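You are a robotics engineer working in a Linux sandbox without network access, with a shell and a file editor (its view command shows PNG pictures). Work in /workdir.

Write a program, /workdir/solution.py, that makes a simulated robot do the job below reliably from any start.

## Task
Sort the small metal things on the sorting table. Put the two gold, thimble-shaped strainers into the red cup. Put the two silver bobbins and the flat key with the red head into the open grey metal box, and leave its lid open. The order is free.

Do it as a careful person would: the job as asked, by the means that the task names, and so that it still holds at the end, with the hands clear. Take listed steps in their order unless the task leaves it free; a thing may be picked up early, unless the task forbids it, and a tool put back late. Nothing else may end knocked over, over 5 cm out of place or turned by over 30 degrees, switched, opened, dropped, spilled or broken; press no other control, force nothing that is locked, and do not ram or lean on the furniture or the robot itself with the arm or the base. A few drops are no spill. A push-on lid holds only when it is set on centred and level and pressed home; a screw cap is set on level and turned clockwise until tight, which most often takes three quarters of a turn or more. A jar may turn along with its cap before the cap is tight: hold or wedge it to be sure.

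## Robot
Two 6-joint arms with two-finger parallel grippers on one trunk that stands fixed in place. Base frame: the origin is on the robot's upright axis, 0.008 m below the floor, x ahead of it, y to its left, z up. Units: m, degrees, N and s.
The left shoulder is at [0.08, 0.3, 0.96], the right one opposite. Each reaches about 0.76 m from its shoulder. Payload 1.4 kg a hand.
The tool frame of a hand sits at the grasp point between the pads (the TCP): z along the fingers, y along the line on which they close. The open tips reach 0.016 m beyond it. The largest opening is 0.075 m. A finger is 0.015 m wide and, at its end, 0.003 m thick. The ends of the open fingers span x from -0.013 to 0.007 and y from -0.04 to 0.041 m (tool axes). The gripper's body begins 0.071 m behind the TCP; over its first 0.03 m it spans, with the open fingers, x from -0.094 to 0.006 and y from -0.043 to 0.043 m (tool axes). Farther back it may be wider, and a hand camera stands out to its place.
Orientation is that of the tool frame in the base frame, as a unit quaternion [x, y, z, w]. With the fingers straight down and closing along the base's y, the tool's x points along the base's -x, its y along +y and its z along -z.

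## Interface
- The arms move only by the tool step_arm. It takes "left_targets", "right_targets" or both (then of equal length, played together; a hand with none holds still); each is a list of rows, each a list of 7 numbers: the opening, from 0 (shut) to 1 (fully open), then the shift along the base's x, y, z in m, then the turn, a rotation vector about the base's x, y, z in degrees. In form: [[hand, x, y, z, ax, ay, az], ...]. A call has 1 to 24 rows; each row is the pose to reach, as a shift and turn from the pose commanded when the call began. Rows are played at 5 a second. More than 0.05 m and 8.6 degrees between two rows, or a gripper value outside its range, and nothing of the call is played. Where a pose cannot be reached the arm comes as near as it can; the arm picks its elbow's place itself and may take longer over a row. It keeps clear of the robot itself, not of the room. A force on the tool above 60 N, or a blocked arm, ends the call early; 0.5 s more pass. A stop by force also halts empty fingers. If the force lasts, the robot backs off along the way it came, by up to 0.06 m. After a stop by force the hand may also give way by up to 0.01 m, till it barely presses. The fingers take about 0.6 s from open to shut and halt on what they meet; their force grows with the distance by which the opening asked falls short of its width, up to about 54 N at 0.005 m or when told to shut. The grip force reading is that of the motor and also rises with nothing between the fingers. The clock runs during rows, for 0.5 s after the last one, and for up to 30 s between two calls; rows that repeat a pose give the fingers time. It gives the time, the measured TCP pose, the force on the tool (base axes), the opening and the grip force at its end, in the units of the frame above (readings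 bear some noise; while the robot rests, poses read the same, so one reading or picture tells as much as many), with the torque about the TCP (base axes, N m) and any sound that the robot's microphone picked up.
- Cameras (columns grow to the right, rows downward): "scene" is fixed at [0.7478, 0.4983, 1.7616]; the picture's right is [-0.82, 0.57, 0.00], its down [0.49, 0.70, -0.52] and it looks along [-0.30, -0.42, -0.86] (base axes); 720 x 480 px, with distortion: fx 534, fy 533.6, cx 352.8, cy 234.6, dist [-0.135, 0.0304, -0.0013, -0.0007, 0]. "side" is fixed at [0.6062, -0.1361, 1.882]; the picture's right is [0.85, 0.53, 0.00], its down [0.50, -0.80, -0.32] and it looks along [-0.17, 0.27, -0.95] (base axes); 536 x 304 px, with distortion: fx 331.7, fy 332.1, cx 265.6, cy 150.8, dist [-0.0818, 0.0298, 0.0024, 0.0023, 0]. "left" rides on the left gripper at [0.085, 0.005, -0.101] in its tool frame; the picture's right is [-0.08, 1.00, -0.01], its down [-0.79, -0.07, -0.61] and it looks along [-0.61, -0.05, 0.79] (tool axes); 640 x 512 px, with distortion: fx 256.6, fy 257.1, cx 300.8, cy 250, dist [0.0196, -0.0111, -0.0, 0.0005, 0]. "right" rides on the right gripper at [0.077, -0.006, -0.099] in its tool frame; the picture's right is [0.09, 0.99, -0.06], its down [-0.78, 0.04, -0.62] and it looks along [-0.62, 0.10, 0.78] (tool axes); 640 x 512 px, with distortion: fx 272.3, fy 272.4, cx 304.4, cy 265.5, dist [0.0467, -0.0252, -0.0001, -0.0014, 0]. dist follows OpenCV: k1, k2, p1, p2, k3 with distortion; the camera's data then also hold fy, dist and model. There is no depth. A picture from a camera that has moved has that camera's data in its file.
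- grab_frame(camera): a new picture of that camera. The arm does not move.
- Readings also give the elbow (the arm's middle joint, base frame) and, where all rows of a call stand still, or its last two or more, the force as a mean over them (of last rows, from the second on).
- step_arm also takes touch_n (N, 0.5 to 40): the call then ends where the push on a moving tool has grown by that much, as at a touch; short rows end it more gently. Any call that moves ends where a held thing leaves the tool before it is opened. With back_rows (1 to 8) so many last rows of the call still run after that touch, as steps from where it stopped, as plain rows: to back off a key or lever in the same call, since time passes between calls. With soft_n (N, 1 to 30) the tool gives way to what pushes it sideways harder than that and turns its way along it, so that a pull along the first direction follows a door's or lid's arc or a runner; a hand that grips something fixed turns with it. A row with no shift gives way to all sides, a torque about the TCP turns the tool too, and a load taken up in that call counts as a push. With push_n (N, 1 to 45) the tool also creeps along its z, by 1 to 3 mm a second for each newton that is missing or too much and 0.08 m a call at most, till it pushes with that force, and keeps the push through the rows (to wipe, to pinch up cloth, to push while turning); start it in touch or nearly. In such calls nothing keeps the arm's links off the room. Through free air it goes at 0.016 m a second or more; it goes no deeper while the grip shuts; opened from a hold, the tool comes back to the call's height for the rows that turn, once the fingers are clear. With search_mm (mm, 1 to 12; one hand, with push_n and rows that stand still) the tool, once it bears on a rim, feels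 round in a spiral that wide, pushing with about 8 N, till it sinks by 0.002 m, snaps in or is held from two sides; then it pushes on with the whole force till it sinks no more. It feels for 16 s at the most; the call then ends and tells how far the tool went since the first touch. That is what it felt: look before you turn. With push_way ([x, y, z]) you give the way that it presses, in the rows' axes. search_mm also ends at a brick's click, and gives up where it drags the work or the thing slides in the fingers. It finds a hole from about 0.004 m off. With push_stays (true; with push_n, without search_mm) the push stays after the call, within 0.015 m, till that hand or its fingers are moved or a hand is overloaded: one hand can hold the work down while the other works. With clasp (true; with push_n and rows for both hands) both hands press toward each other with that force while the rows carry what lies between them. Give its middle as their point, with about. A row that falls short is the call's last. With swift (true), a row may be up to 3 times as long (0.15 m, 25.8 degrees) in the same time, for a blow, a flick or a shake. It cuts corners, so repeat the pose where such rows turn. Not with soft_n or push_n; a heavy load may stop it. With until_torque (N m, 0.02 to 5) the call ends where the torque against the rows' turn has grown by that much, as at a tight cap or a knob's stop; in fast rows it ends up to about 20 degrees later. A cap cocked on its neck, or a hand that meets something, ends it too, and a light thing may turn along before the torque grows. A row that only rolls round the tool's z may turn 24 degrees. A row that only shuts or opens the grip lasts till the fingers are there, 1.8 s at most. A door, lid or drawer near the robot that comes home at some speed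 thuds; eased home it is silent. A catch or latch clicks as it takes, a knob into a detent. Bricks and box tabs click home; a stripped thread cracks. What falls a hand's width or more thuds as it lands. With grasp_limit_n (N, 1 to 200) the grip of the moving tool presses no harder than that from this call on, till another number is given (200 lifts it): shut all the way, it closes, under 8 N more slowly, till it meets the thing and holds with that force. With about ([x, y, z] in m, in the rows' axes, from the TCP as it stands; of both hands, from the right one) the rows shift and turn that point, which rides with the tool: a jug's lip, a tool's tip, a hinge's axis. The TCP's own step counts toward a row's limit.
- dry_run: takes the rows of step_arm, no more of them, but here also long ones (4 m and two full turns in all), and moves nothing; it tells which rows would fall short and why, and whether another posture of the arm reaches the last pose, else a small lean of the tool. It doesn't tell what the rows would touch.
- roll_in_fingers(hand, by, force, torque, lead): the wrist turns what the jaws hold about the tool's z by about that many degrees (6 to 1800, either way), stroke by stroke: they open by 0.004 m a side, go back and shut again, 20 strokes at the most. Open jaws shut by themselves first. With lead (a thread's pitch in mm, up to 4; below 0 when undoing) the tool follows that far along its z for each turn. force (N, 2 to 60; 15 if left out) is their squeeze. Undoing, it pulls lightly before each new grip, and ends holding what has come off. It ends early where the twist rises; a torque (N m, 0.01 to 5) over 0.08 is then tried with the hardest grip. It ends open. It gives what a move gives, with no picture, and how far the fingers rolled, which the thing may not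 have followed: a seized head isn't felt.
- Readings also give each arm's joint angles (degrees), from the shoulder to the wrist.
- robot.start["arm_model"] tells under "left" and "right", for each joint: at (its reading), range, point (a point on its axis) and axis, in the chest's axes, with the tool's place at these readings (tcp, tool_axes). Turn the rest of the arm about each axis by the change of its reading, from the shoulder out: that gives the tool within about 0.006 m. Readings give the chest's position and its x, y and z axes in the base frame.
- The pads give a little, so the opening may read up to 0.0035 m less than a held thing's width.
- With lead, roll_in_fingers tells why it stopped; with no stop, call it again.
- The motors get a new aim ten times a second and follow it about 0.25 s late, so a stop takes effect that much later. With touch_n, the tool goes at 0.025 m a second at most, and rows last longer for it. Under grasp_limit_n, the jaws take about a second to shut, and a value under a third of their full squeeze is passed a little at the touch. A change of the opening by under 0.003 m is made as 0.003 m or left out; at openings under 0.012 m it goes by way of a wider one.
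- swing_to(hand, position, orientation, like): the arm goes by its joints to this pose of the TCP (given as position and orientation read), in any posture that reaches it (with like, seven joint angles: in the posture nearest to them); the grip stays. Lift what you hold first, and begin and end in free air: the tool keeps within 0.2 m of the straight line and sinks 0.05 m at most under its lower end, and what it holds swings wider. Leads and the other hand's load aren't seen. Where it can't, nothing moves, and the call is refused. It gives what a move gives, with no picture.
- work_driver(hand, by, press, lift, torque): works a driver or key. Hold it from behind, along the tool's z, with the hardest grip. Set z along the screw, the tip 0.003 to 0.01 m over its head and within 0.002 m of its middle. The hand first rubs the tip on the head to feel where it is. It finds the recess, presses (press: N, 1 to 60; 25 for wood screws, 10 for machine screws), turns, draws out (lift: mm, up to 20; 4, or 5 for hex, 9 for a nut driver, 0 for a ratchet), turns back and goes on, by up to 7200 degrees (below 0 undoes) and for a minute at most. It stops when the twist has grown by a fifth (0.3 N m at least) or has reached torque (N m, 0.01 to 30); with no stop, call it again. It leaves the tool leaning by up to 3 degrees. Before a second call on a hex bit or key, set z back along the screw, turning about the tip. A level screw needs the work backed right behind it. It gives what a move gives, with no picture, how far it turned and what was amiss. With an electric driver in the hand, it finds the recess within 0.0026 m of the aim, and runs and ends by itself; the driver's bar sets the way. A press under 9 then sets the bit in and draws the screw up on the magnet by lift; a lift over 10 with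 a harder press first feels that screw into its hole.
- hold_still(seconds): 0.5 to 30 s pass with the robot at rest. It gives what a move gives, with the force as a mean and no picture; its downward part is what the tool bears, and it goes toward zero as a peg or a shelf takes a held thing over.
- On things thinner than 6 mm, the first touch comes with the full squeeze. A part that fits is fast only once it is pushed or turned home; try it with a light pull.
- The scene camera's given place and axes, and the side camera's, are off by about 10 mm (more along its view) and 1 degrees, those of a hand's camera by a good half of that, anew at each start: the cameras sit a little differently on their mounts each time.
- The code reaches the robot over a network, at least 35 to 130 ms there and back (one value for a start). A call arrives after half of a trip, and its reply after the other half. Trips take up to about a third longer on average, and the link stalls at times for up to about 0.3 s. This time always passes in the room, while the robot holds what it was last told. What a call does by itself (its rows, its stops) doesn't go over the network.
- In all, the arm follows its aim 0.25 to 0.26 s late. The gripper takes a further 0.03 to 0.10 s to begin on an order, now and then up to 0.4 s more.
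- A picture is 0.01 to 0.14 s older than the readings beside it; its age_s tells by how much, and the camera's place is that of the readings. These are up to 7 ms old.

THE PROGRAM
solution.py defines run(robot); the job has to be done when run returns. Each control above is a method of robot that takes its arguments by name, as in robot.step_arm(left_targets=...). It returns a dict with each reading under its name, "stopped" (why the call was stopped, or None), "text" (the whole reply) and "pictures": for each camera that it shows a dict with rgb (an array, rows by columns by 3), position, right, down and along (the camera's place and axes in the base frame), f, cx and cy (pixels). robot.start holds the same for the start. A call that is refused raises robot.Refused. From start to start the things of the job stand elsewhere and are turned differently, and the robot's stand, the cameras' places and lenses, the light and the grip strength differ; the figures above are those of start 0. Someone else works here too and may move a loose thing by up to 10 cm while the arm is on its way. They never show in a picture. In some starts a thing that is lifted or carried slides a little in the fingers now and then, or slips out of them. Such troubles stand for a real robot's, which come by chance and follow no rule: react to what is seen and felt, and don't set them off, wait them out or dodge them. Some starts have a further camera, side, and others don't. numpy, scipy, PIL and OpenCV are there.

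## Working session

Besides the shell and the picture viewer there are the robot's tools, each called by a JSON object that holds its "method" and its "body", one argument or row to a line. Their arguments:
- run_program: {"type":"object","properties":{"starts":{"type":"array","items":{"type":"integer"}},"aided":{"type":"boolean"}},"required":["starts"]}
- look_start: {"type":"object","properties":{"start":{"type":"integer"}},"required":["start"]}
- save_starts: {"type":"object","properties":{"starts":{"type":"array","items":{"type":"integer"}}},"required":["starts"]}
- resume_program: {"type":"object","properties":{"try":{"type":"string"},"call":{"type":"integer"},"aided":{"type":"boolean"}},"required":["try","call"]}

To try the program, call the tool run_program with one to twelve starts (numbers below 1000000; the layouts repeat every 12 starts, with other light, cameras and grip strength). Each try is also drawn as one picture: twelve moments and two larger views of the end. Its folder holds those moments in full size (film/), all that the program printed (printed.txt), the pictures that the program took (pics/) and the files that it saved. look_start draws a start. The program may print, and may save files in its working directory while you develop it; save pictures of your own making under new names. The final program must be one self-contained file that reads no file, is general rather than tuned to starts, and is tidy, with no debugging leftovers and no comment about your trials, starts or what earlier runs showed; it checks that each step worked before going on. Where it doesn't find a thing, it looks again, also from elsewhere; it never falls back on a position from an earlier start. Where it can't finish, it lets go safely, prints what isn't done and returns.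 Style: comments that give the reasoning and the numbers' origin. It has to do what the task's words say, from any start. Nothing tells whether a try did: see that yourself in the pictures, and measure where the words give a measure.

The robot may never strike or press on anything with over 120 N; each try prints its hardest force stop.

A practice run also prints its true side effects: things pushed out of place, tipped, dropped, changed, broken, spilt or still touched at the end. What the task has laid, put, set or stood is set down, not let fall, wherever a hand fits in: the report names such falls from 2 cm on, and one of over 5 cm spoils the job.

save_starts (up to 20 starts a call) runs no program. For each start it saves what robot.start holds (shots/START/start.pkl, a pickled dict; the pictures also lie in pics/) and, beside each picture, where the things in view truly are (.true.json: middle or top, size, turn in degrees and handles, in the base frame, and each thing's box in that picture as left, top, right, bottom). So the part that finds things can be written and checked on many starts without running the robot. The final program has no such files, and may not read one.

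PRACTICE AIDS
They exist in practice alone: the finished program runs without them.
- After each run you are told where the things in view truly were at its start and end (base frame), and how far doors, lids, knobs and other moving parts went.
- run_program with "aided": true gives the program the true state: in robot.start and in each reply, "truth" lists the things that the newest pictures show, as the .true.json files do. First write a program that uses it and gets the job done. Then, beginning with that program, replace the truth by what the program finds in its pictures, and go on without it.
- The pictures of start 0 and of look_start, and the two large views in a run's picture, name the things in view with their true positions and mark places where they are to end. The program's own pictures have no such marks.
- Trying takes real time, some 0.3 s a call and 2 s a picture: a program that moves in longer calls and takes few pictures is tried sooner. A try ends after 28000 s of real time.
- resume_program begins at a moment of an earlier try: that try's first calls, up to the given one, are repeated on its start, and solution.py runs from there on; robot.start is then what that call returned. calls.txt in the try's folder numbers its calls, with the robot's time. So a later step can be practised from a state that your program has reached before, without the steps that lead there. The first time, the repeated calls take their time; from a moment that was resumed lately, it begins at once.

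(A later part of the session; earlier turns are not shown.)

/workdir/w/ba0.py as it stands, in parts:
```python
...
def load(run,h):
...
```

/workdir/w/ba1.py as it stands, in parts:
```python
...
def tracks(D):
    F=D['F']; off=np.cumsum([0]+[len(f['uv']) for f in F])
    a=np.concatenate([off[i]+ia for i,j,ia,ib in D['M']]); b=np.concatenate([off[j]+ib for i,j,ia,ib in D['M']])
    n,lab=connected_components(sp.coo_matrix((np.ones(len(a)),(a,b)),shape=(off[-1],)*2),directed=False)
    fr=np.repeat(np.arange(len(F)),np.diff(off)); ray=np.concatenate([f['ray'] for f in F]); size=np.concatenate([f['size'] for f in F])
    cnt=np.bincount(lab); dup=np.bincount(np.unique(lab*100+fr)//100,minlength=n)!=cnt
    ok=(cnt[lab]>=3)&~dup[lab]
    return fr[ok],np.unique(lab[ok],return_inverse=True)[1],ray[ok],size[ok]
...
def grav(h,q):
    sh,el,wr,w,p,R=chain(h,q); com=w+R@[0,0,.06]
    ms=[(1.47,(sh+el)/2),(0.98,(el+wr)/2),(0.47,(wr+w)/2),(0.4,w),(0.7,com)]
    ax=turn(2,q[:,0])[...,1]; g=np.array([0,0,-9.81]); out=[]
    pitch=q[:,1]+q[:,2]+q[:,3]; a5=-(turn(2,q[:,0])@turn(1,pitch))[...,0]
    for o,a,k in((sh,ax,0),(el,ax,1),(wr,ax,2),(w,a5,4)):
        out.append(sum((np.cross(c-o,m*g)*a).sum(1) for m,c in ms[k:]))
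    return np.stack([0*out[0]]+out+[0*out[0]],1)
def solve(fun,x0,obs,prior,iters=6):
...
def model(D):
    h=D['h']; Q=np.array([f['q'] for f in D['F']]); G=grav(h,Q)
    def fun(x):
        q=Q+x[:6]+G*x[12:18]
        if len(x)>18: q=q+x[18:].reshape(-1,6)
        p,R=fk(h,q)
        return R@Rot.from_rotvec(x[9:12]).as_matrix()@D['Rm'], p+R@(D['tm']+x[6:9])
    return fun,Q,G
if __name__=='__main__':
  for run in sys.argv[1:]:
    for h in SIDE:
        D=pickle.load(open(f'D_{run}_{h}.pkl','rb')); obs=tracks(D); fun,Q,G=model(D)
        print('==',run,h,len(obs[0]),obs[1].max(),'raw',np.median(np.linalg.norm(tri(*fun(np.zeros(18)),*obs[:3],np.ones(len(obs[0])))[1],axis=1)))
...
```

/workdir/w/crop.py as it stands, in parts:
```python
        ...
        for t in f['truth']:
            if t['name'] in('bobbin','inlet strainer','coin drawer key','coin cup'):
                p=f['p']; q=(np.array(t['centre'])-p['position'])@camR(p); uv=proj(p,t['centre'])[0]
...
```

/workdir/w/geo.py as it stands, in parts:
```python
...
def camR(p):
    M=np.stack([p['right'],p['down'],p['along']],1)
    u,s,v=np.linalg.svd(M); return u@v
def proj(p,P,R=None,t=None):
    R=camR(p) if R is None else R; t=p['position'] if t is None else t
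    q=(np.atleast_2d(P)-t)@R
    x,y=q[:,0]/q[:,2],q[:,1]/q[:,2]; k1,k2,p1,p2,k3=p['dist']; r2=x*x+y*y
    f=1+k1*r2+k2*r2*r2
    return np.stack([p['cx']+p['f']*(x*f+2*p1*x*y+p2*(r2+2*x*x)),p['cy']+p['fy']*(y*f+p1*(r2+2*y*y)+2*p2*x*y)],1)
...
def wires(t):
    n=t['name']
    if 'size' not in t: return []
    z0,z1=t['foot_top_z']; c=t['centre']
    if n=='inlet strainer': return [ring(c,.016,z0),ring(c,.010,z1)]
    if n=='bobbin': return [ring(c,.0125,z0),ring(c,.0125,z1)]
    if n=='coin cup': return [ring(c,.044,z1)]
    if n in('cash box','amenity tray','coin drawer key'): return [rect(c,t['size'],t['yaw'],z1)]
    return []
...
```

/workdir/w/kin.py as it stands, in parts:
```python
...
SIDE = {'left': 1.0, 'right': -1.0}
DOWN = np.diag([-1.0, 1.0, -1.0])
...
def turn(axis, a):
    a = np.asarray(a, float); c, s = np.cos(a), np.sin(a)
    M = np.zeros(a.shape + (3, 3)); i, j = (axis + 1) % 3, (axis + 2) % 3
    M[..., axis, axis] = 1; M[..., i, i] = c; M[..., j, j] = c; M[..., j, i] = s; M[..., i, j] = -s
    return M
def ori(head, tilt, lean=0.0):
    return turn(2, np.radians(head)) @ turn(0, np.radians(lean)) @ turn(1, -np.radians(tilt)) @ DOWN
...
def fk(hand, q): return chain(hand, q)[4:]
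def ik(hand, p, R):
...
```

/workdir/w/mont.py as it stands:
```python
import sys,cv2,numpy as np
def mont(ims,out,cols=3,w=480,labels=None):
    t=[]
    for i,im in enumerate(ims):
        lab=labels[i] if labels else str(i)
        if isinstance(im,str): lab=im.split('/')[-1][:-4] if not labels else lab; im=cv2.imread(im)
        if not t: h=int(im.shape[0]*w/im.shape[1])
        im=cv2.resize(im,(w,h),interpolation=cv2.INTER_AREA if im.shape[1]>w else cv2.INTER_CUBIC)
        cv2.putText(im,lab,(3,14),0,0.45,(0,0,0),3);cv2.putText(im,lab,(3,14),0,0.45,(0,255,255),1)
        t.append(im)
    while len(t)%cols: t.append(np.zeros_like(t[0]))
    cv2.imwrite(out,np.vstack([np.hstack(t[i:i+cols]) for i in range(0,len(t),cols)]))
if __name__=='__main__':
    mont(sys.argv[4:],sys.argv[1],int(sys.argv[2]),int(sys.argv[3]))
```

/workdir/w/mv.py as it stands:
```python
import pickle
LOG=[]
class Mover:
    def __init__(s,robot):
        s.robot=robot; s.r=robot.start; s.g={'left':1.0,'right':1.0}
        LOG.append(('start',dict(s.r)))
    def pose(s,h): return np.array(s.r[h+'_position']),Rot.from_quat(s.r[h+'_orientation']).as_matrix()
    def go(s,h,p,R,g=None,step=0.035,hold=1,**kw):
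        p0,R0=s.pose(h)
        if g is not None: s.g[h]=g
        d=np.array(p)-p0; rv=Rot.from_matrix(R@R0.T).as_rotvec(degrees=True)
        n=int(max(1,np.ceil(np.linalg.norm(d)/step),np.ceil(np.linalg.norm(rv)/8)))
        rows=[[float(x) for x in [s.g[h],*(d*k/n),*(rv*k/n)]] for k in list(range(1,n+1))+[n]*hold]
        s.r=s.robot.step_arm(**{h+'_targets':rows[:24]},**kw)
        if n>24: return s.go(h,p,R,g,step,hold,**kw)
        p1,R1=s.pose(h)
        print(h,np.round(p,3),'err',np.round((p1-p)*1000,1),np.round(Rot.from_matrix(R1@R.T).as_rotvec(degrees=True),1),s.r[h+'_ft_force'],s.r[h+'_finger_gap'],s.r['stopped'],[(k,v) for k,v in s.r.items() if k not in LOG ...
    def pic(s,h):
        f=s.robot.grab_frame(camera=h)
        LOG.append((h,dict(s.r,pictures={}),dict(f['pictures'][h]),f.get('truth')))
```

View /workdir/w/m.png

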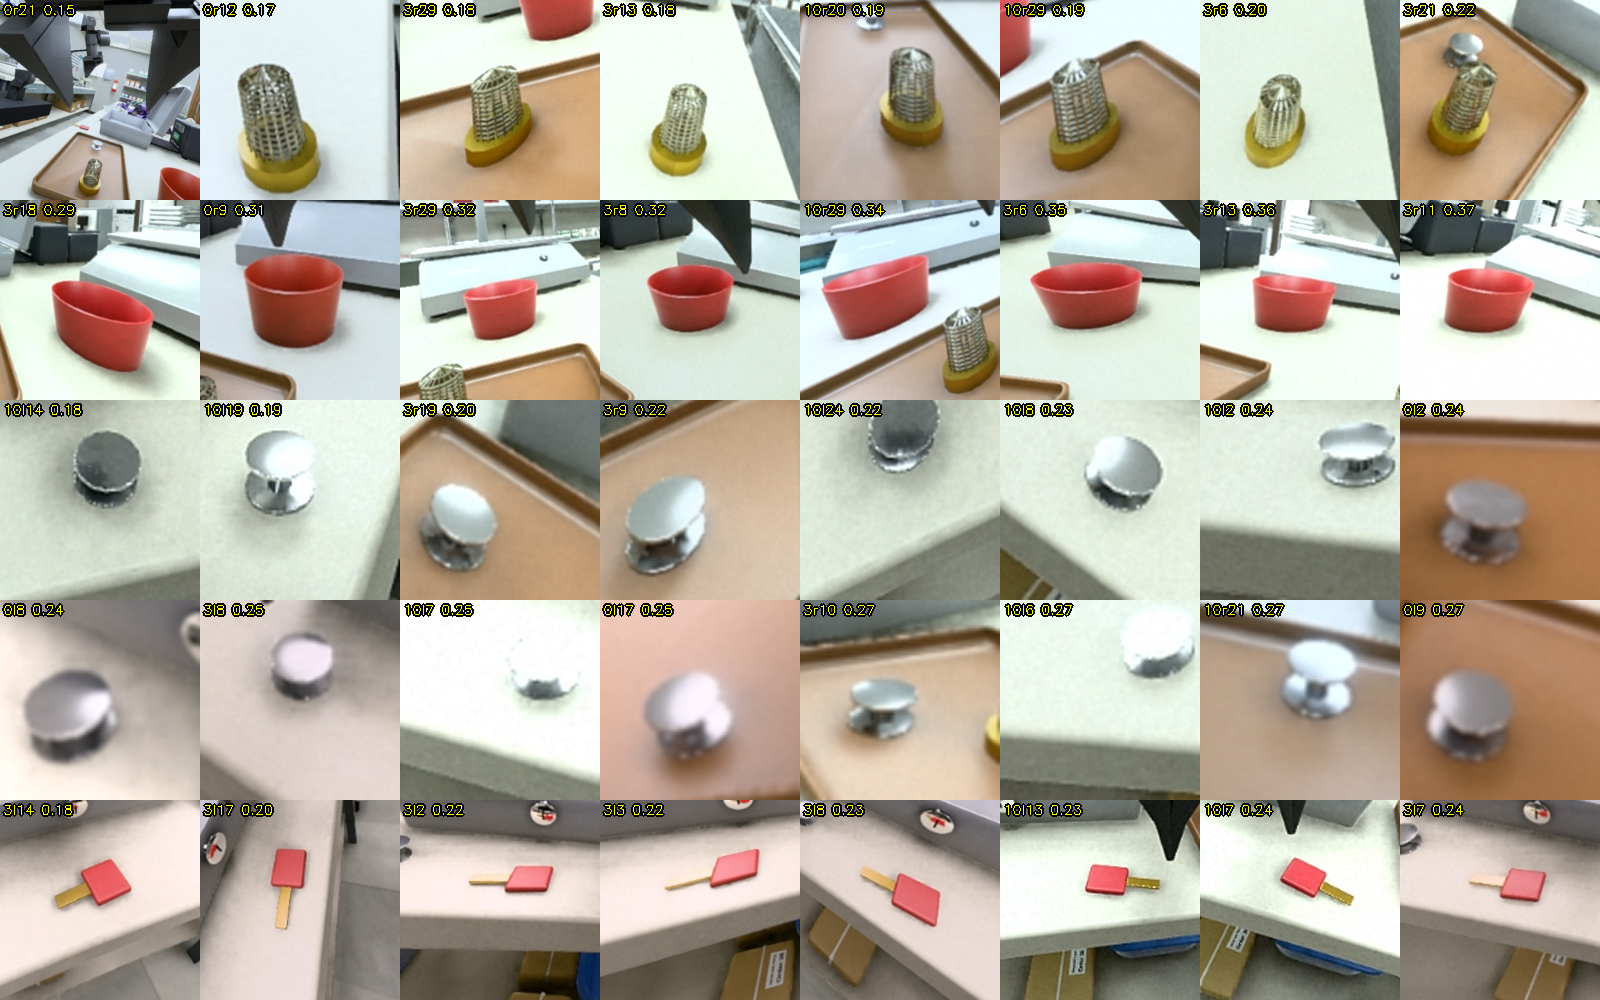

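```bash
cd /workdir/w; cat > fit0.py <<'EOF'
from ba1 import *
from scipy.optimize import minimize
from scipy.ndimage import map_coordinates
from mont import mont
def lathe(*prof,n=32):
    a=np.arange(n)*2*np.pi/n
    return np.concatenate([np.c_[r*np.cos(a),r*np.sin(a),np.full(n,z)] for r,z in prof])
def block(x0,x1,y,z0,z1,r=0.001):
    c=lathe((r,z0),(r,z1),n=16)@turn(2,.01).T
    return c+np.c_[np.where(c[:,0]>0,x1-r,x0+r),np.sign(c[:,1])*(y-r),0*c[:,0]]
SH={'inlet strainer':(lambda s:[lathe((s[0],0),(s[0],s[1])),lathe((s[2],s[1]),(s[3],s[4]),(0.001,.04))],[.016,.006,.0125,.010,.036]),
'bobbin':(lambda s:[lathe((s[0],0),(s[0],.001)),lathe((s[0],s[1]-.001),(s[0],s[1])),lathe((.004,0),(.004,s[1]))],[.0125,.013]),
'coin drawer key':(lambda s:[block(-.028,-.028+s[0],s[1],0,s[2],.002),block(-.003,s[3],s[4],.002,.004)],[.026,.013,.006,.028,.0045]),
'coin cup':(lambda s:[lathe((s[0],0),(s[1],s[2]))],[.037,.044,.05]),
'amenity tray':(lambda s:[np.r_[block(-s[0],s[0],s[1],.012,.014,s[2]),block(-s[0]+s[3],s[0]-s[3],s[1]-s[3],0,.001,s[2])]],[.1,.065,.012,.002])}
def prep(D):
    fun,Q,G=model(D); Rc,tc=fun(D['x'])
    for f,R,t in zip(D['F'],Rc,tc):
        f['Rc'],f['tc']=R,t
        if 'G' in f: continue
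        lab=cv2.cvtColor(f['p']['rgb'].astype(np.float32)/255,cv2.COLOR_RGB2Lab); f['G']={}
        for s in(3,.7):
            b=cv2.GaussianBlur(lab,(0,0),s); f['G'][s]=[cv2.Sobel(b,-1,*d,ksize=1)*np.hypot(s,1) for d in((1,0),(0,1))]
def outline(f,parts):
    hulls=[]
    for P in parts:
        q=(P-f['tc'])@f['Rc']
        if q[:,2].min()<.03 or (np.hypot(q[:,0],q[:,1])/q[:,2]).max()>1.8: return None
        uv=proj(f['p'],P,f['Rc'],f['tc']); k=cv2.convexHull(uv.astype(np.float32),returnPoints=False)[:,0]
        e=np.roll(uv[k],-1,0)-uv[k]; l=np.linalg.norm(e,axis=1); hulls.append((P[k],uv[k],np.c_[e[:,1],-e[:,0]]/l[:,None],l))
    X=[];N=[]
    for i,(P,uv,n,l) in enumerate(hulls):
        c=np.r_[0,np.cumsum(l)]; s=np.arange(0,c[-1],max(2,c[-1]/100)); k=np.searchsorted(c,s,'right')-1; a=((s-c[k])/l[k])[:,None]
        x=P[k]*(1-a)+P[(k+1)%len(P)]*a; u=proj(f['p'],x,f['Rc'],f['tc'])
        ok=(u>4).all(1)&(u<[635,507]).all(1); ok[ok]=f['mask'][u[ok,1].astype(int),u[ok,0].astype(int)]>0
        for j,(_,uv2,n2,_) in enumerate(hulls):
            if j!=i: ok&=(u@n2.T-(uv2*n2).sum(1)).max(1)>0.5
        X.append(x[ok]);N.append(n[k][ok])
    X=np.concatenate(X)
    return (X,np.concatenate(N)) if len(X)>20 else None
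def edge(f,u,N,s):
    u=u.astype(np.float32); gx,gy=[cv2.remap(g,u,None,cv2.INTER_LINEAR) for g in f['G'][s]]
    e=np.linalg.norm(gx*N[:,:1]+gy*N[:,1:],axis=-1); return e/(e+15)
def score(f,o,d,s):
    X,N=o; u=proj(f['p'],(X[None]+d[:,None]).reshape(-1,3),f['Rc'],f['tc']).reshape(len(d),-1,2)
    return (edge(f,u,N,s)-.5*edge(f,u+N*(2+2*s),N,s)).sum(1)
def grid(n,st,z=True):
    a=np.arange(-n,n+1)*st; return np.stack(np.meshgrid(a,a,a if z else [0],indexing='ij'),-1).reshape(-1,3)
def fit(F,parts,c,stages=((6,.005,3),(4,.0015,.7),(3,.0004,.7)),z=True):
    for n,st,s in stages:
        d=grid(n,st,z); O=[(f,outline(f,[P+c for P in parts])) for f in F]; O=[x for x in O if x[1]]
        if not O: return None
        S=sum(score(f,o,d,s) for f,o in O)/sum(len(o[0]) for f,o in O); c=c+d[S.argmax()]
    return c,S.max(),[f for f,o in O]
if __name__=='__main__':
  ims=[]
  for run in sys.argv[1:]:
    for h in SIDE:
        D=pickle.load(open(f'D_{run}_{h}.pkl','rb')); prep(D); print('==',run,h)
        fun,Q,G=model(D); x=D['x']
        for pz in((.4,.3,.885),(.45,.2,.9)):
            q0=ik(h,np.array(pz)*[1,SIDE[h],1],DOWN)[0][None]
            print(' tcp shift',(fk(h,q0+x[:6]+grav(h,q0)*x[12:18])[0]-fk(h,q0)[0])*1000)
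        for t in D['T']:
            if t['name'] not in SH: continue
            F=[f for f in D['F'] if any(u['centre']==t['centre'] for u in f['truth'])]
            mk,s0=SH[t['name']]; Rz=turn(2,np.radians(t['yaw'])); c0=np.r_[t['centre'][:2],t['foot_top_z'][0]]
            r=fit(F,[P@Rz.T for P in mk(s0)],c0)
            if r is None or len(r[2])<4: continue
            c,S,F=r
            dev=np.array([fit([f],[P@Rz.T for P in mk(s0)],c,((10,.0005,.7),),False)[0]-c for f in F])
            print(t['name'][:12],c0,(c-c0)*1000,S.round(2),len(F),'single-view mad',np.median(np.abs(dev[:,:2]),0)*1000)
EOF
time python3 fit0.py 003_start0 003_start3 003_start10
```

```text
== 003_start0 left
 tcp shift [[ 5.51  4.17 -4.31]]
 tcp shift [[ 6.27  3.25 -5.58]]
inlet strain [ 0.54 -0.    0.87] [10.   5.4 -8.5] 0.36 21 single-view mad [0.5 1. ]
coin cup [0.68 0.02 0.87] [ 7.2  7.8 -9.2] 0.52 20 single-view mad [0.5 1.5]
inlet strain [ 0.49 -0.16  0.87] [ 9.6  1.1 -8.5] 0.48 15 single-view mad [0.5 1. ]
bobbin [0.51 0.12 0.87] [ 8.   5.4 -7.2] 0.4 19 single-view mad [0.5 0.5]
bobbin [0.45 0.37 0.87] [ 3.5  5.9 -5.1] 0.49 7 single-view mad [0.  0.5]
coin drawer  [0.42 0.22 0.87] [ 5.8  5.4 -6.2] 0.42 14 single-view mad [0.5 0.5]
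amenity tray [0.52 0.06 0.87] [ 6.9  5.4 -8.1] 0.45 18 single-view mad [0.5 0.5]
== 003_start0 right
 tcp shift [[ -6.92 -11.82   3.63]]
 tcp shift [[ -4.97 -15.41   2.87]]
inlet strain [ 0.54 -0.    0.87] [  1.5 -16.9   1.1] 0.39 18 single-view mad [0.5 1.5]Traceback (most recent call last):
  File "/workdir/w/fit0.py", line 68, in <module>
    r=fit(F,[P@Rz.T for P in mk(s0)],c0)
  File "/workdir/w/fit0.py", line 51, in fit
    d=grid(n,st,z); O=[(f,outline(f,[P+c for P in parts])) for f in F]; O=[x for x in O if x[1]]
                          ~~~~~~~^^^^^^^^^^^^^^^^^^^^^^^^
  File "/workdir/w/fit0.py", line 33, in outline
    c=np.r_[0,np.cumsum(l)]; s=np.arange(0,c[-1],max(2,c[-1]/100)); k=np.searchsorted(c,s,'right')-1; a=((s-c[k])/l[k])[:,None]
                                                                                                                  ~^^^
IndexError: index 34 is out of bounds for axis 0 with size 34

real	0m7.070s
user	0m9.265s
sys	0m1.801s
```

```bash
cd /workdir/w; sed -i 's/s=np.arange(0,c\[-1\],max/s=np.arange(0,c[-1]-.01,max/; s/print(t\[.name.\]\[:12\],c0,/print(t["name"][:10],c0[:2],/; s/single-view mad/mad/; s/for pz in((.4,.3,.885),(.45,.2,.9))/for pz in((.4,.3,.885),)/' fit0.py; time python3 fit0.py 003_start0 003_start3 003_start10 | tail -n +10
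```

```text
== 003_start0 right
 tcp shift [[ -6.92 -11.82   3.63]]
inlet stra [ 0.54 -0.  ] [  1.5 -16.9   1.1] 0.39 18 mad [0.5 1.5]
coin cup [0.68 0.02] [  1.2 -22.7  -0.4] 0.49 25 mad [1. 2.]
inlet stra [ 0.49 -0.16] [ -4.3 -14.3   1.7] 0.43 15 mad [0.5 1. ]
bobbin [0.51 0.12] [  6.1 -14.3   0.4] 0.35 15 mad [1. 2.]
bobbin [0.45 0.37] [15.7  2.8 -2. ] 0.3 11 mad [2.5 5. ]
coin drawe [0.42 0.22] [  7.3 -11.2   1.9] 0.5 12 mad [1.   2.25]
amenity tr [0.52 0.06] [  2.6 -13.6  -1.1] 0.39 14 mad [0.5  1.25]
== 003_start3 left
 tcp shift [[-16.46  -9.11  -0.55]]
inlet stra [ 0.49 -0.06] [-23.1 -13.   -6.5] 0.39 22 mad [1. 1.]
coin cup [ 0.68 -0.1 ] [-24.2 -13.9  -8.5] 0.53 21 mad [1. 1.]
inlet stra [ 0.51 -0.25] [-28.  -12.8  -5.1] 0.44 15 mad [1.5 2.5]
bobbin [0.51 0.02] [-21.5 -12.8  -6.3] 0.4 23 mad [0.5 1. ]
bobbin [0.49 0.33] [-17.3 -10.4  -4.6] 0.43 16 mad [0.5  1.25]
coin drawe [0.47 0.23] [-18.5  -8.1  -5.7] 0.41 21 mad [0.5 1.5]
amenity tr [ 0.52 -0.03] [-24.6 -12.6  -6.5] 0.48 19 mad [1. 1.]
== 003_start3 right
 tcp shift [[ 8.31 -8.55 -0.98]]
inlet stra [ 0.49 -0.06] [ 9.2 -9.2 -5.8] 0.35 5 mad [1.5 2.5]
coin cup [ 0.68 -0.1 ] [  7.7 -10.8  -8.1] 0.52 25 mad [1.5 2. ]
inlet stra [ 0.51 -0.25] [ 8.1 -8.5 -6.6] 0.47 21 mad [1. 1.]
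bobbin [0.51 0.02] [10.  -9.6 -6.5] 0.36 17 mad [0.5 1.5]
bobbin [0.49 0.33] [ 18.5  14.3 -15. ] 0.28 5 mad [1. 1.]
coin drawe [0.47 0.23] [ 13.5   2.8 -10.5] 0.53 8 mad [1.   1.75]
amenity tr [ 0.52 -0.03] [ 8.  -9.4 -8.4] 0.47 12 mad [1.  1.5]
== 003_start10 left
 tcp shift [[-15.47  -1.58   0.4 ]]
inlet stra [ 0.55 -0.08] [-13.1  -4.9  -5.4] 0.4 22 mad [0.75 1.  ]
coin cup [ 0.7  -0.04] [-15.1  -1.5  -5.4] 0.56 21 mad [1. 2.]
inlet stra [ 0.6  -0.28] [-13.8  -5.7  -5.8] 0.45 15 mad [1.  2.5]
bobbin [0.54 0.03] [-12.7  -5.   -5. ] 0.37 24 mad [1. 1.]
bobbin [0.5  0.24] [-14.2  -1.1  -4.7] 0.36 24 mad [1. 1.]
coin drawe [0.48 0.13] [-15.   -3.9  -3.5] 0.48 26 mad [0.5  1.25]
amenity tr [ 0.54 -0.04] [-14.8  -2.6  -4.1] 0.53 23 mad [1. 1.]
== 003_start10 right
 tcp shift [[-10.37  -4.53   2.18]]
inlet stra [ 0.55 -0.08] [-8.1 -5.3 -3.9] 0.36 18 mad [0.5 1. ]
coin cup [ 0.7  -0.04] [-9.2 -9.2 -5. ] 0.53 24 mad [1.   1.25]
inlet stra [ 0.6  -0.28] [-9.6 -7.6 -6.5] 0.48 21 mad [0.5 1. ]
bobbin [0.54 0.03] [-5.  -4.7 -4.6] 0.34 13 mad [1.  1.5]
bobbin [0.5  0.24] [  4.6 -36.8 -32.6] 0.14 13 mad [4. 5.]
coin drawe [0.48 0.13] [-5.  -2.3 -4.2] 0.53 13 mad [0.5 1. ]
amenity tr [ 0.54 -0.04] [-8.9 -5.4 -4.6] 0.44 10 mad [1.  1.5]
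real	0m20.831s
user	0m32.138s
sys	0m1.807s
```

```bash
cd /workdir/w; cat > ba3.py <<'EOF'
from ba1 import *
out=[]
for run in('003_start0','003_start3','003_start10'):
  for h in SIDE:
    D=pickle.load(open(f'D_{run}_{h}.pkl','rb')); obs=tracks(D); fun,Q,G=model(D)
    prior=np.r_[.01,.03,.03,[.05]*3,[.005]*3,[.01]*3,[1e-7]*6,[.004]*180]
    x0=np.r_[D['x'],np.zeros(180)]
    x,e,sd,X=solve(fun,x0,obs,prior,3)
    dq=np.degrees(x[18:].reshape(-1,6))
    tau=[]
    for f in D['F']:
        q=f['q']; p,R=fk(h,q); p2,R2=fk(h,q+np.eye(6)*1e-5)
        J=np.c_[(p2-p),Rot.from_matrix(R2@R.T).as_rotvec()]/1e-5
        tau.append(J@np.r_[f['r'][h+'_ft_force'],f['r'][h+'_torque']])
    print(run,h,np.median(e).round(2),x[:12]*np.r_[[57.3]*6,[1000]*3,[57.3]*3],dq.std(0))
    out.append((Q,G,dq,np.array(tau)))
    D['xf']=x; pickle.dump(D,open(f'D_{run}_{h}.pkl','wb'))
pickle.dump(out,open('dq.pkl','wb'))
EOF
python3 ba3.py; cat > plot.py <<'EOF'
import numpy as np,cv2
COL=[(255,0,0),(0,0,255),(0,160,0),(200,0,200),(0,150,200),(0,0,0)]
def scat(series,title,w=300,h=200,line=False):
    im=np.full((h,w,3),255,np.uint8); X=np.concatenate([s[0] for s in series]);Y=np.concatenate([s[1] for s in series])
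    f=lambda x,y:(int(10+(x-X.min())/(np.ptp(X)+1e-9)*(w-20)),int(h-10-(y-Y.min())/(np.ptp(Y)+1e-9)*(h-35)))
    cv2.line(im,f(X.min(),0),f(X.max(),0),(200,)*3);cv2.line(im,f(0,Y.min()),f(0,Y.max()),(200,)*3)
    for k,(x,y) in enumerate(series):
        for a,b in zip(x,y): cv2.circle(im,f(a,b),2,COL[k%6],-1)
        if line: cv2.polylines(im,[np.array([f(a,b) for a,b in zip(x,y)])],False,COL[k%6])
    cv2.putText(im,f'{title} x{X.min():.1f}..{X.max():.1f} y{Y.min():.2f}..{Y.max():.2f}',(3,12),0,.38,(0,0,0)); cv2.rectangle(im,(0,0),(w-1,h-1),(0,0,0))
    return im
EOF
python3 -c "
from plot import *; import pickle
O=pickle.load(open('dq.pkl','rb'))
rows=[np.hstack([scat([(o[k][:,j],o[2][:,j]-o[2][:,j].mean()) for o in O],f'j{j+1} vs {n}') for j in range(6)]) for k,n in((0,'q'),(1,'G'),(3,'tau'))]
cv2.imwrite('m.png',np.vstack(rows))"
```

```text
003_start0 left 0.26 [ 0.    0.49 -0.09 -1.5   0.38  0.67 -3.66 -0.56  7.19  0.4  -0.27  0.04] [0.12 0.06 0.07 0.08 0.1  0.08]
003_start0 right 0.13 [ 0.    0.16  0.07  1.33  0.83 -3.77 -7.17 -4.02  0.77  0.2  -0.36 -0.03] [0.12 0.08 0.06 0.07 0.11 0.06]
003_start3 left 0.25 [ 0.    0.7   0.15  3.36 -1.11 -1.78  1.53 -1.21  0.43 -0.42  0.06 -0.03] [0.14 0.09 0.08 0.08 0.11 0.07]
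003_start3 right 0.21 [-0.    0.45 -0.65 -1.98 -2.73 -3.84 -3.57 -0.39  5.58  0.26 -0.16 -0.13] [0.1  0.06 0.06 0.07 0.1  0.07]
003_start10 left 0.31 [-0.    0.68 -0.63  4.35 -0.11 -1.94  2.26  3.75 -2.95 -0.85  0.21 -0.19] [0.15 0.08 0.08 0.06 0.08 0.07]
003_start10 right 0.18 [ 0.    0.52 -0.35  2.33 -0.77  0.37 -6.65  2.12 11.32 -0.13  0.14 -0.03] [0.11 0.07 0.06 0.06 0.11 0.06]
```

View /workdir/w/m.png

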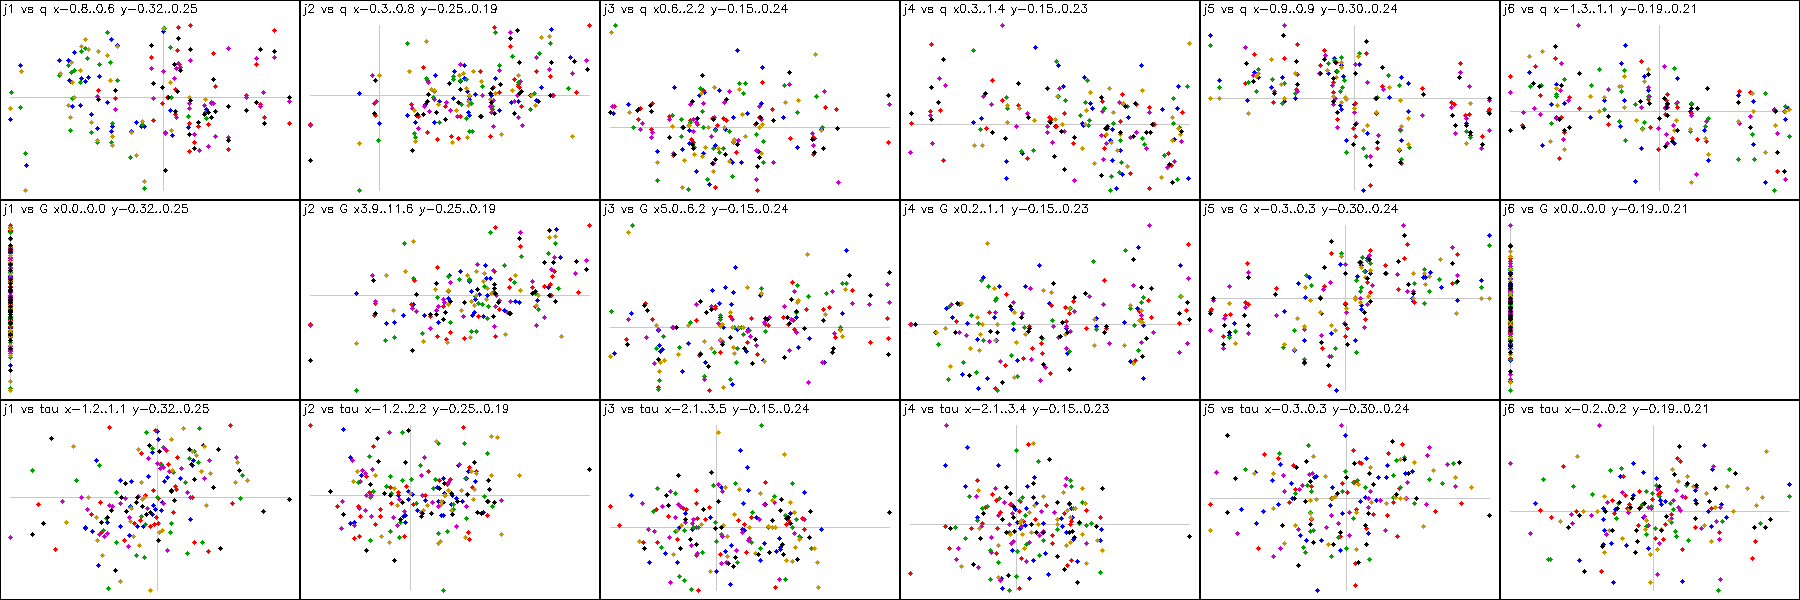

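```bash
cd /workdir/w; sed -i 's/^        print(h,np.round(p,3)\(.*\))$/        print(h,np.round(p,3)\1,s.r["time_s"],file=OUT,flush=True)/; s/^LOG=\[\]/LOG=[]; OUT=open("out.txt","w")/' mv.py; cat kin.py mv.py - > ../solution.py <<'EOF'
def run(robot):
    m=Mover(robot)
    for h in SIDE:
        m.go(h,m.pose(h)[0]+[-0.02,0,0.09],ori(0,0))
    def go(h,p,R,**k):
        print('margin',ik(h,np.array(p),R)[1].round(),file=OUT)
        m.go(h,p,R,**k); m.go(h,p,R)
    go('left',[.40,.13,1.08],ori(-90,45))
    for hd,tl in((0,0),(-30,0),(30,0),(80,0),(130,0),(-60,0)):
        go('right',[.38,-0.01,.95],ori(hd,tl)); m.pic('left')
    go('right',[.42,-0.1,.95],ori(20,10),g=0.5)
    m.go('left',[.35,.3,1.05],ori(0,20))
    for tn in(2,4,8,None):
        go('right',[.42,-0.1,.905],ori(20,10))
        print('touch',tn,file=OUT)
        if tn:
            m.go('right',[.42,-0.1,.865],ori(20,10),step=.004,touch_n=tn); print(m.r['text'][-500:] if tn==4 else '',m.pose('right')[0],file=OUT)
        else:
            for k in range(16):
                m.r=robot.step_arm(right_targets=[[.5,0,0,-.0025,0,0,0]]*2); print(m.pose('right')[0],m.r['right_ft_force'],m.r['right_torque'],m.r['stopped'],file=OUT)
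    go('right',[.42,-0.1,.95],ori(20,10))
    pickle.dump(LOG,open('log.pkl','wb'))
EOF
```

```text
(no output)
```

{"method": "run_program", "body": {
  "starts": [0],
  "aided": true
}}

```text
start 0: the program ran to its end; ended at 66 s after 54 calls; force stops 0; side effects: none; picture: runs/004_start0/film.png
truly, at the start (base frame, m): inlet strainer middle [0.537, -0.001, 0.892], turned -53.0 degrees; coin cup middle [0.675, 0.017, 0.893], turned 60.0 degrees; inlet strainer middle [0.489, -0.16, 0.888], turned -150.0 degrees; bobbin middle [0.511, 0.119, 0.878], turned -85.0 degrees; cash box middle [0.561, 0.344, 0.894], turned -88.0 degrees; bobbin middle [0.449, 0.374, 0.874], turned 17.0 degrees; coin drawer key middle [0.423, 0.219, 0.871], turned -168.0 degrees; amenity tray middle [0.522, 0.06, 0.875], turned -81.0 degrees; cash box lid middle [0.69, 0.349, 1.001], turned to 105.0 degrees (shut 0.0, open 105.0); table napkin middle [0.465, 0.712, 0.886], its own corners [[0.482, 0.802, 0.868], [0.547, 0.669, 0.905], [0.467, 0.58, 0.87], [0.42, 0.737, 0.868]], 35% lying open; ticket printer print key middle [0.746, 0.341, 0.916], slid to -0.0 (shut 0.0, open 0.003)
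truly, at the end (base frame, m): inlet strainer middle [0.537, -0.001, 0.892], turned -53.0 degrees; coin cup middle [0.675, 0.017, 0.893], turned 60.0 degrees; inlet strainer middle [0.489, -0.16, 0.888], turned -150.0 degrees; bobbin middle [0.511, 0.119, 0.878], turned -85.0 degrees; cash box middle [0.561, 0.344, 0.894], turned -88.0 degrees; bobbin middle [0.449, 0.374, 0.874], turned 17.0 degrees; coin drawer key middle [0.423, 0.219, 0.871], turned -168.0 degrees; amenity tray middle [0.522, 0.06, 0.875], turned -81.0 degrees; cash box lid middle [0.69, 0.349, 1.001], turned to 105.0 degrees (shut 0.0, open 105.0); laundry scale tare button middle [0.806, -0.062, 0.932], slid to -0.0 (shut 0.0, open 0.002); ticket printer print key middle [0.746, 0.341, 0.916], slid to -0.0 (shut 0.0, open 0.003)
truly, parts that move: cash box lid turns from 0 (shut) to 105 (open) degrees: 105 at the start, 105 to 105 on the way, 105 at the end; ticket printer print key slides from 0 (shut) to 3 (open) mm: -0 at the start, -0 to -0 on the way, -0 at the end; laundry scale tare button slides from 0 (shut) to 2 (open) mm: -0 at the start, -0 to -0 on the way, -0 at the end
```

```bash
cd /workdir/w; cut -c1-200 ../runs/004_start0/out.txt | tail -n 55; python3 -c "
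import pickle
from mont import mont
L=pickle.load(open('../runs/004_start0/log.pkl','rb'))
mont([e[2]['rgb'][40:380,110:510,::-1][::-1,::-1] for e in L[1:]],'m.png',3,600)"
```

```text
right [ 0.38 -0.01  0.95] err [-2.8  2.5 -3.1] [-0.7  0.7  0.9] [-1.8, -1.4, -2.1] 0.075 None [] 25.3
right [ 0.38 -0.01  0.95] err [1.  0.7 0.7] [ 0.   0.  -0.2] [4.0, 4.1, 0.1] 0.075 None [] 26.3
margin 19.0
right [ 0.42 -0.1   0.95] err [ 0.  -2.  -0.5] [ 0.3  1.  -0.5] [8.0, 5.2, 2.3] 0.038 None [] 29.5
right [ 0.42 -0.1   0.95] err [ 1.1 -0.2 -0.2] [ 0.2  0.2 -0.2] [4.9, 2.0, 1.3] 0.038 None [] 30.6
left [0.35 0.3  1.05] err [ 2.9 -3.5 -1.2] [-0.4 -0.5 -1. ] [1.0, 0.4, 0.9] 0.075 None [] 33.9
margin 29.0
right [ 0.42  -0.1    0.905] err [0.4 0.1 3.1] [ 0.3 -0.4 -0.1] [4.0, 2.1, 0.3] 0.038 None [] 35.1
right [ 0.42  -0.1    0.905] err [-0.2 -0.4  1.4] [ 0.2 -0.2 -0.1] [0.1, -0.3, -0.8] 0.038 None [] 36.1
touch 2
right [ 0.42  -0.1    0.865] err [ 0.1 -1.3 40.4] [ 0.3 -0.2  0. ] [-0.2, 0.7, 0.0] 0.038 stopped in row 2 (right hand): the force on the tool changed by as much as was asked; the commanded pose now l
 [ 0.4201 -0.1013  0.9054]
margin 29.0
right [ 0.42  -0.1    0.905] err [-0.3 -0.2  0.2] [ 0.2 -0.2  0.2] [-1.5, -0.8, -0.3] 0.038 None [] 38.2
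right [ 0.42  -0.1    0.905] err [-0.6 -0.4  2.2] [ 0.  -0.2  0.1] [-3.7, -1.9, -0.7] 0.038 None [] 39.3
touch 4
right [ 0.42  -0.1    0.865] err [-0.3  0.4 39.3] [ 0.1 -0.   0.2] [-2.2, -2.2, -0.8] 0.038 stopped in row 3 (right hand): the force on the tool changed by as much as was asked; the commanded pose now
rque: [0.01, -0.06, 0.04]
right_finger_gap: 0.038
right_grasp_force: 0.1
right_joint angles: [28.8, 32.8, 0.0, 78.5, 58.8, 91.5, 8.5]
right_elbow: [0.2029, -0.221, 1.182]
right joints allow a turn about the tool's z of: [110.0, -130.0]
chest position: [-0.0001, 0.0, 0.9599]
chest axes: [[1.0, 0.0, 0.0], [0.0, 1.0, 0.0], [0.0, 0.0, 1.0]]
stopped in row 3 (right hand): the force on the tool changed by as much as was asked; the commanded pose now lies on the row's line, as far along as the tool got [ 0.4197 -0.0996  0.9043]
margin 29.0
right [ 0.42  -0.1    0.905] err [-0.3  0.4 -0.7] [ 0.1 -0.   0.2] [-2.2, -2.0, -0.3] 0.038 None [] 41.6
right [ 0.42  -0.1    0.905] err [0.3 0.3 2.1] [-0.2 -0.2 -0. ] [-1.7, -0.4, 0.1] 0.038 None [] 42.7
touch 8
right [ 0.42  -0.1    0.865] err [-0.3  0.4 21. ] [-0.2 -0.2 -0. ] [-3.7, -2.2, -0.5] 0.038 stopped in row 10 (right hand): the force on the tool changed by as much as was asked; the commanded pose no
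 [ 0.4197 -0.0996  0.886 ]
margin 29.0
right [ 0.42  -0.1    0.905] err [-0.4  0.5 -2.7] [-0.3  0.5 -0.1] [-2.6, -1.9, -2.2] 0.038 None [] 46.4
right [ 0.42  -0.1    0.905] err [ 0.2 -0.1 -3.3] [-0.2  0.4 -0.2] [-3.0, -0.5, -1.2] 0.038 None [] 47.4
touch None
[ 0.4212 -0.1     0.9018] [2.9, 2.1, 1.2] [-0.04, 0.02, 0.0] None
[ 0.4216 -0.0994  0.9011] [3.4, 1.9, 0.9] [-0.05, 0.02, -0.01] None
[ 0.4217 -0.0996  0.8988] [2.2, 1.8, 0.6] [0.01, 0.04, -0.03] None
[ 0.4217 -0.0993  0.8971] [1.9, 1.3, 0.8] [-0.04, 0.04, -0.03] None
[ 0.421  -0.0998  0.8937] [1.9, 0.8, 0.1] [0.0, 0.02, -0.03] None
[ 0.4211 -0.0997  0.8922] [1.4, 0.8, 0.7] [-0.05, 0.02, -0.01] None
[ 0.4213 -0.0988  0.8905] [1.2, 1.0, 0.7] [-0.04, 0.02, 0.03] None
[ 0.4215 -0.0993  0.8892] [1.2, 0.3, 1.8] [-0.05, 0.02, 0.02] None
[ 0.4219 -0.0988  0.8884] [0.4, 1.5, 1.1] [-0.07, 0.06, -0.01] None
[ 0.422  -0.0992  0.8865] [0.4, 0.2, 1.0] [-0.03, -0.02, -0.06] None
[ 0.422  -0.0988  0.8858] [1.2, 0.2, 3.3] [0.06, 0.1, -0.02] None
[ 0.4222 -0.099   0.8856] [2.8, 1.8, 5.3] [0.05, 0.06, -0.04] None
[ 0.422  -0.0988  0.8855] [4.6, 2.4, 6.8] [0.1, 0.05, -0.02] None
[ 0.422  -0.0989  0.8854] [2.9, 1.4, 7.2] [0.09, 0.06, -0.02] None
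[ 0.422  -0.0989  0.8853] [2.9, 1.1, 8.1] [0.09, 0.05, -0.03] None
[ 0.4216 -0.0986  0.8851] [3.2, 1.1, 9.7] [0.04, 0.13, -0.03] None
margin 19.0
right [ 0.42 -0.1   0.95] err [ -1.2  -1.4 -18.2] [-0.4  0.7  0.1] [-2.7, -1.2, -1.6] 0.038 None [] 65.4
right [ 0.42 -0.1   0.95] err [ 0.2  0.3 -0.9] [-0.1  0.2  0.2] [-3.0, -1.7, -0.3] 0.038 None [] 66.4
```

View /workdir/w/m.png

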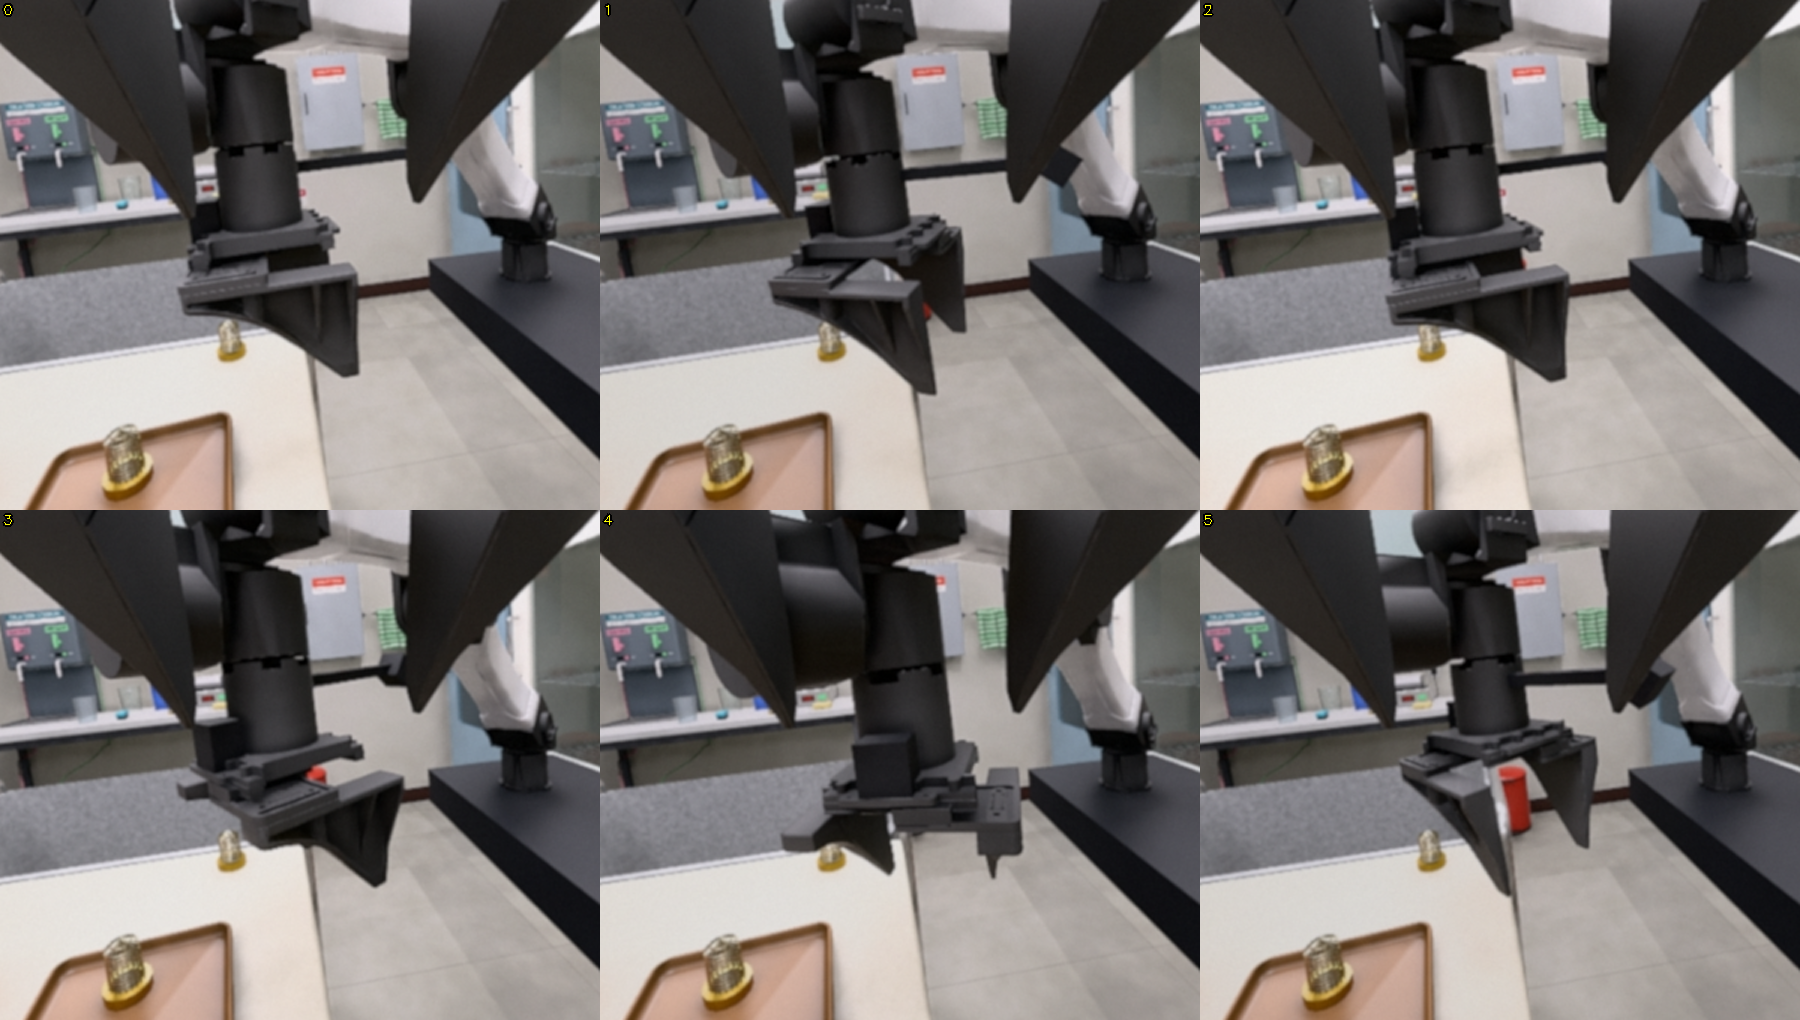

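```bash
cd /workdir/w; cat > fing.py <<'EOF'
from fit0 import *
def finger(s,g):
    xa,t0,ta,xc,yi,yo,zk,yk,xb=s
    P=np.array([[xa,0,.016],[xa,t0,.016],[xb,0,.016],[xb,t0,.016],[xa+ta,0,.012],[xc,yi,-.035],[xc,yo,-.035],[xa+ta+(xc-xa-ta)*(.012-zk)/.047,yk,zk],[-.055,yi,-.035],[-.055,yi+.006,-.035]])
    return [(P+[0,g/2,0])*[1,k,1] for k in(1,-1)]
def frame(p,R,t,g,rgb=None):
    f=dict(p=p,Rc=R.T@camR(p),tc=R.T@(p['position']-t),g=g,mask=np.full((512,640),255,np.uint8)); f['mask'][315:]=0
    f['rgb']=p['rgb'] if rgb is None else rgb
    lab=cv2.cvtColor(f['rgb'].astype(np.float32)/255,cv2.COLOR_RGB2Lab); f['G']={}
    for s in(3,.7):
        b=cv2.GaussianBlur(lab,(0,0),s); f['G'][s]=[cv2.Sobel(b,-1,*d,ksize=1)*np.hypot(s,1) for d in((1,0),(0,1))]
    return f
if __name__=='__main__':
  S0=[.006,.002,.001,.007,.002,.024,0.004,.006,-.001]
  ims=[]
  for run,h in(('003_start0','right'),('003_start10','left')):
    D=pickle.load(open(f'D_{run}_{h}.pkl','rb')); FF=[]
    for g in(0,.0225,.045,.075):
        F=[f for f in D['F'] if abs(f['r'][h+'_finger_gap']-g)<.003]
        FF.append(frame(F[0]['p'],F[0]['R'],F[0]['t'],np.mean([f['r'][h+'_finger_gap'] for f in F]),np.mean([f['p']['rgb'] for f in F],0).astype(np.uint8)))
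    for f in FF:
        c=fit([f],finger(S0,f['g']),np.zeros(3),((5,.003,3),(4,.001,.7),(3,.0003,.7)))[0]; print(f['g'],c*1000)
    for f in FF[::3]:
        im=cv2.resize(np.uint8(255*(f['rgb'][:,:,::-1]/255)**.7),None,fx=4,fy=4,interpolation=cv2.INTER_CUBIC)
        for u in proj(f['p'],outline(f,[P+c for P in finger(S0,f['g'])])[0],f['Rc'],f['tc']): cv2.circle(im,np.int32(u*4+2),1,(0,0,255),-1)
        ims.append(im[200*4:350*4,(250 if f['g']<.01 else 170)*4:(370 if f['g']<.01 else 450)*4])
  cv2.imwrite('m.png',np.vstack([np.hstack(ims[:2]),np.hstack(ims[2:])]))
EOF
python3 fing.py
```

```text
0.0 [-9.7  9.   7.1]
0.022466666666666666 [ 2.7  6.3 -7.1]
0.04499999999999999 [ 2.4  6.3 -4.4]
0.07483999999999999 [ 3.4  6.3 -4.4]
0.0 [-13.4  -6.   -2.6]
0.022485714285714286 [-11.4  -5.7   0.4]
0.04505 [-8.3 -5.3 -3.1]
0.07475 [-8.  -5.7 -1. ]
```

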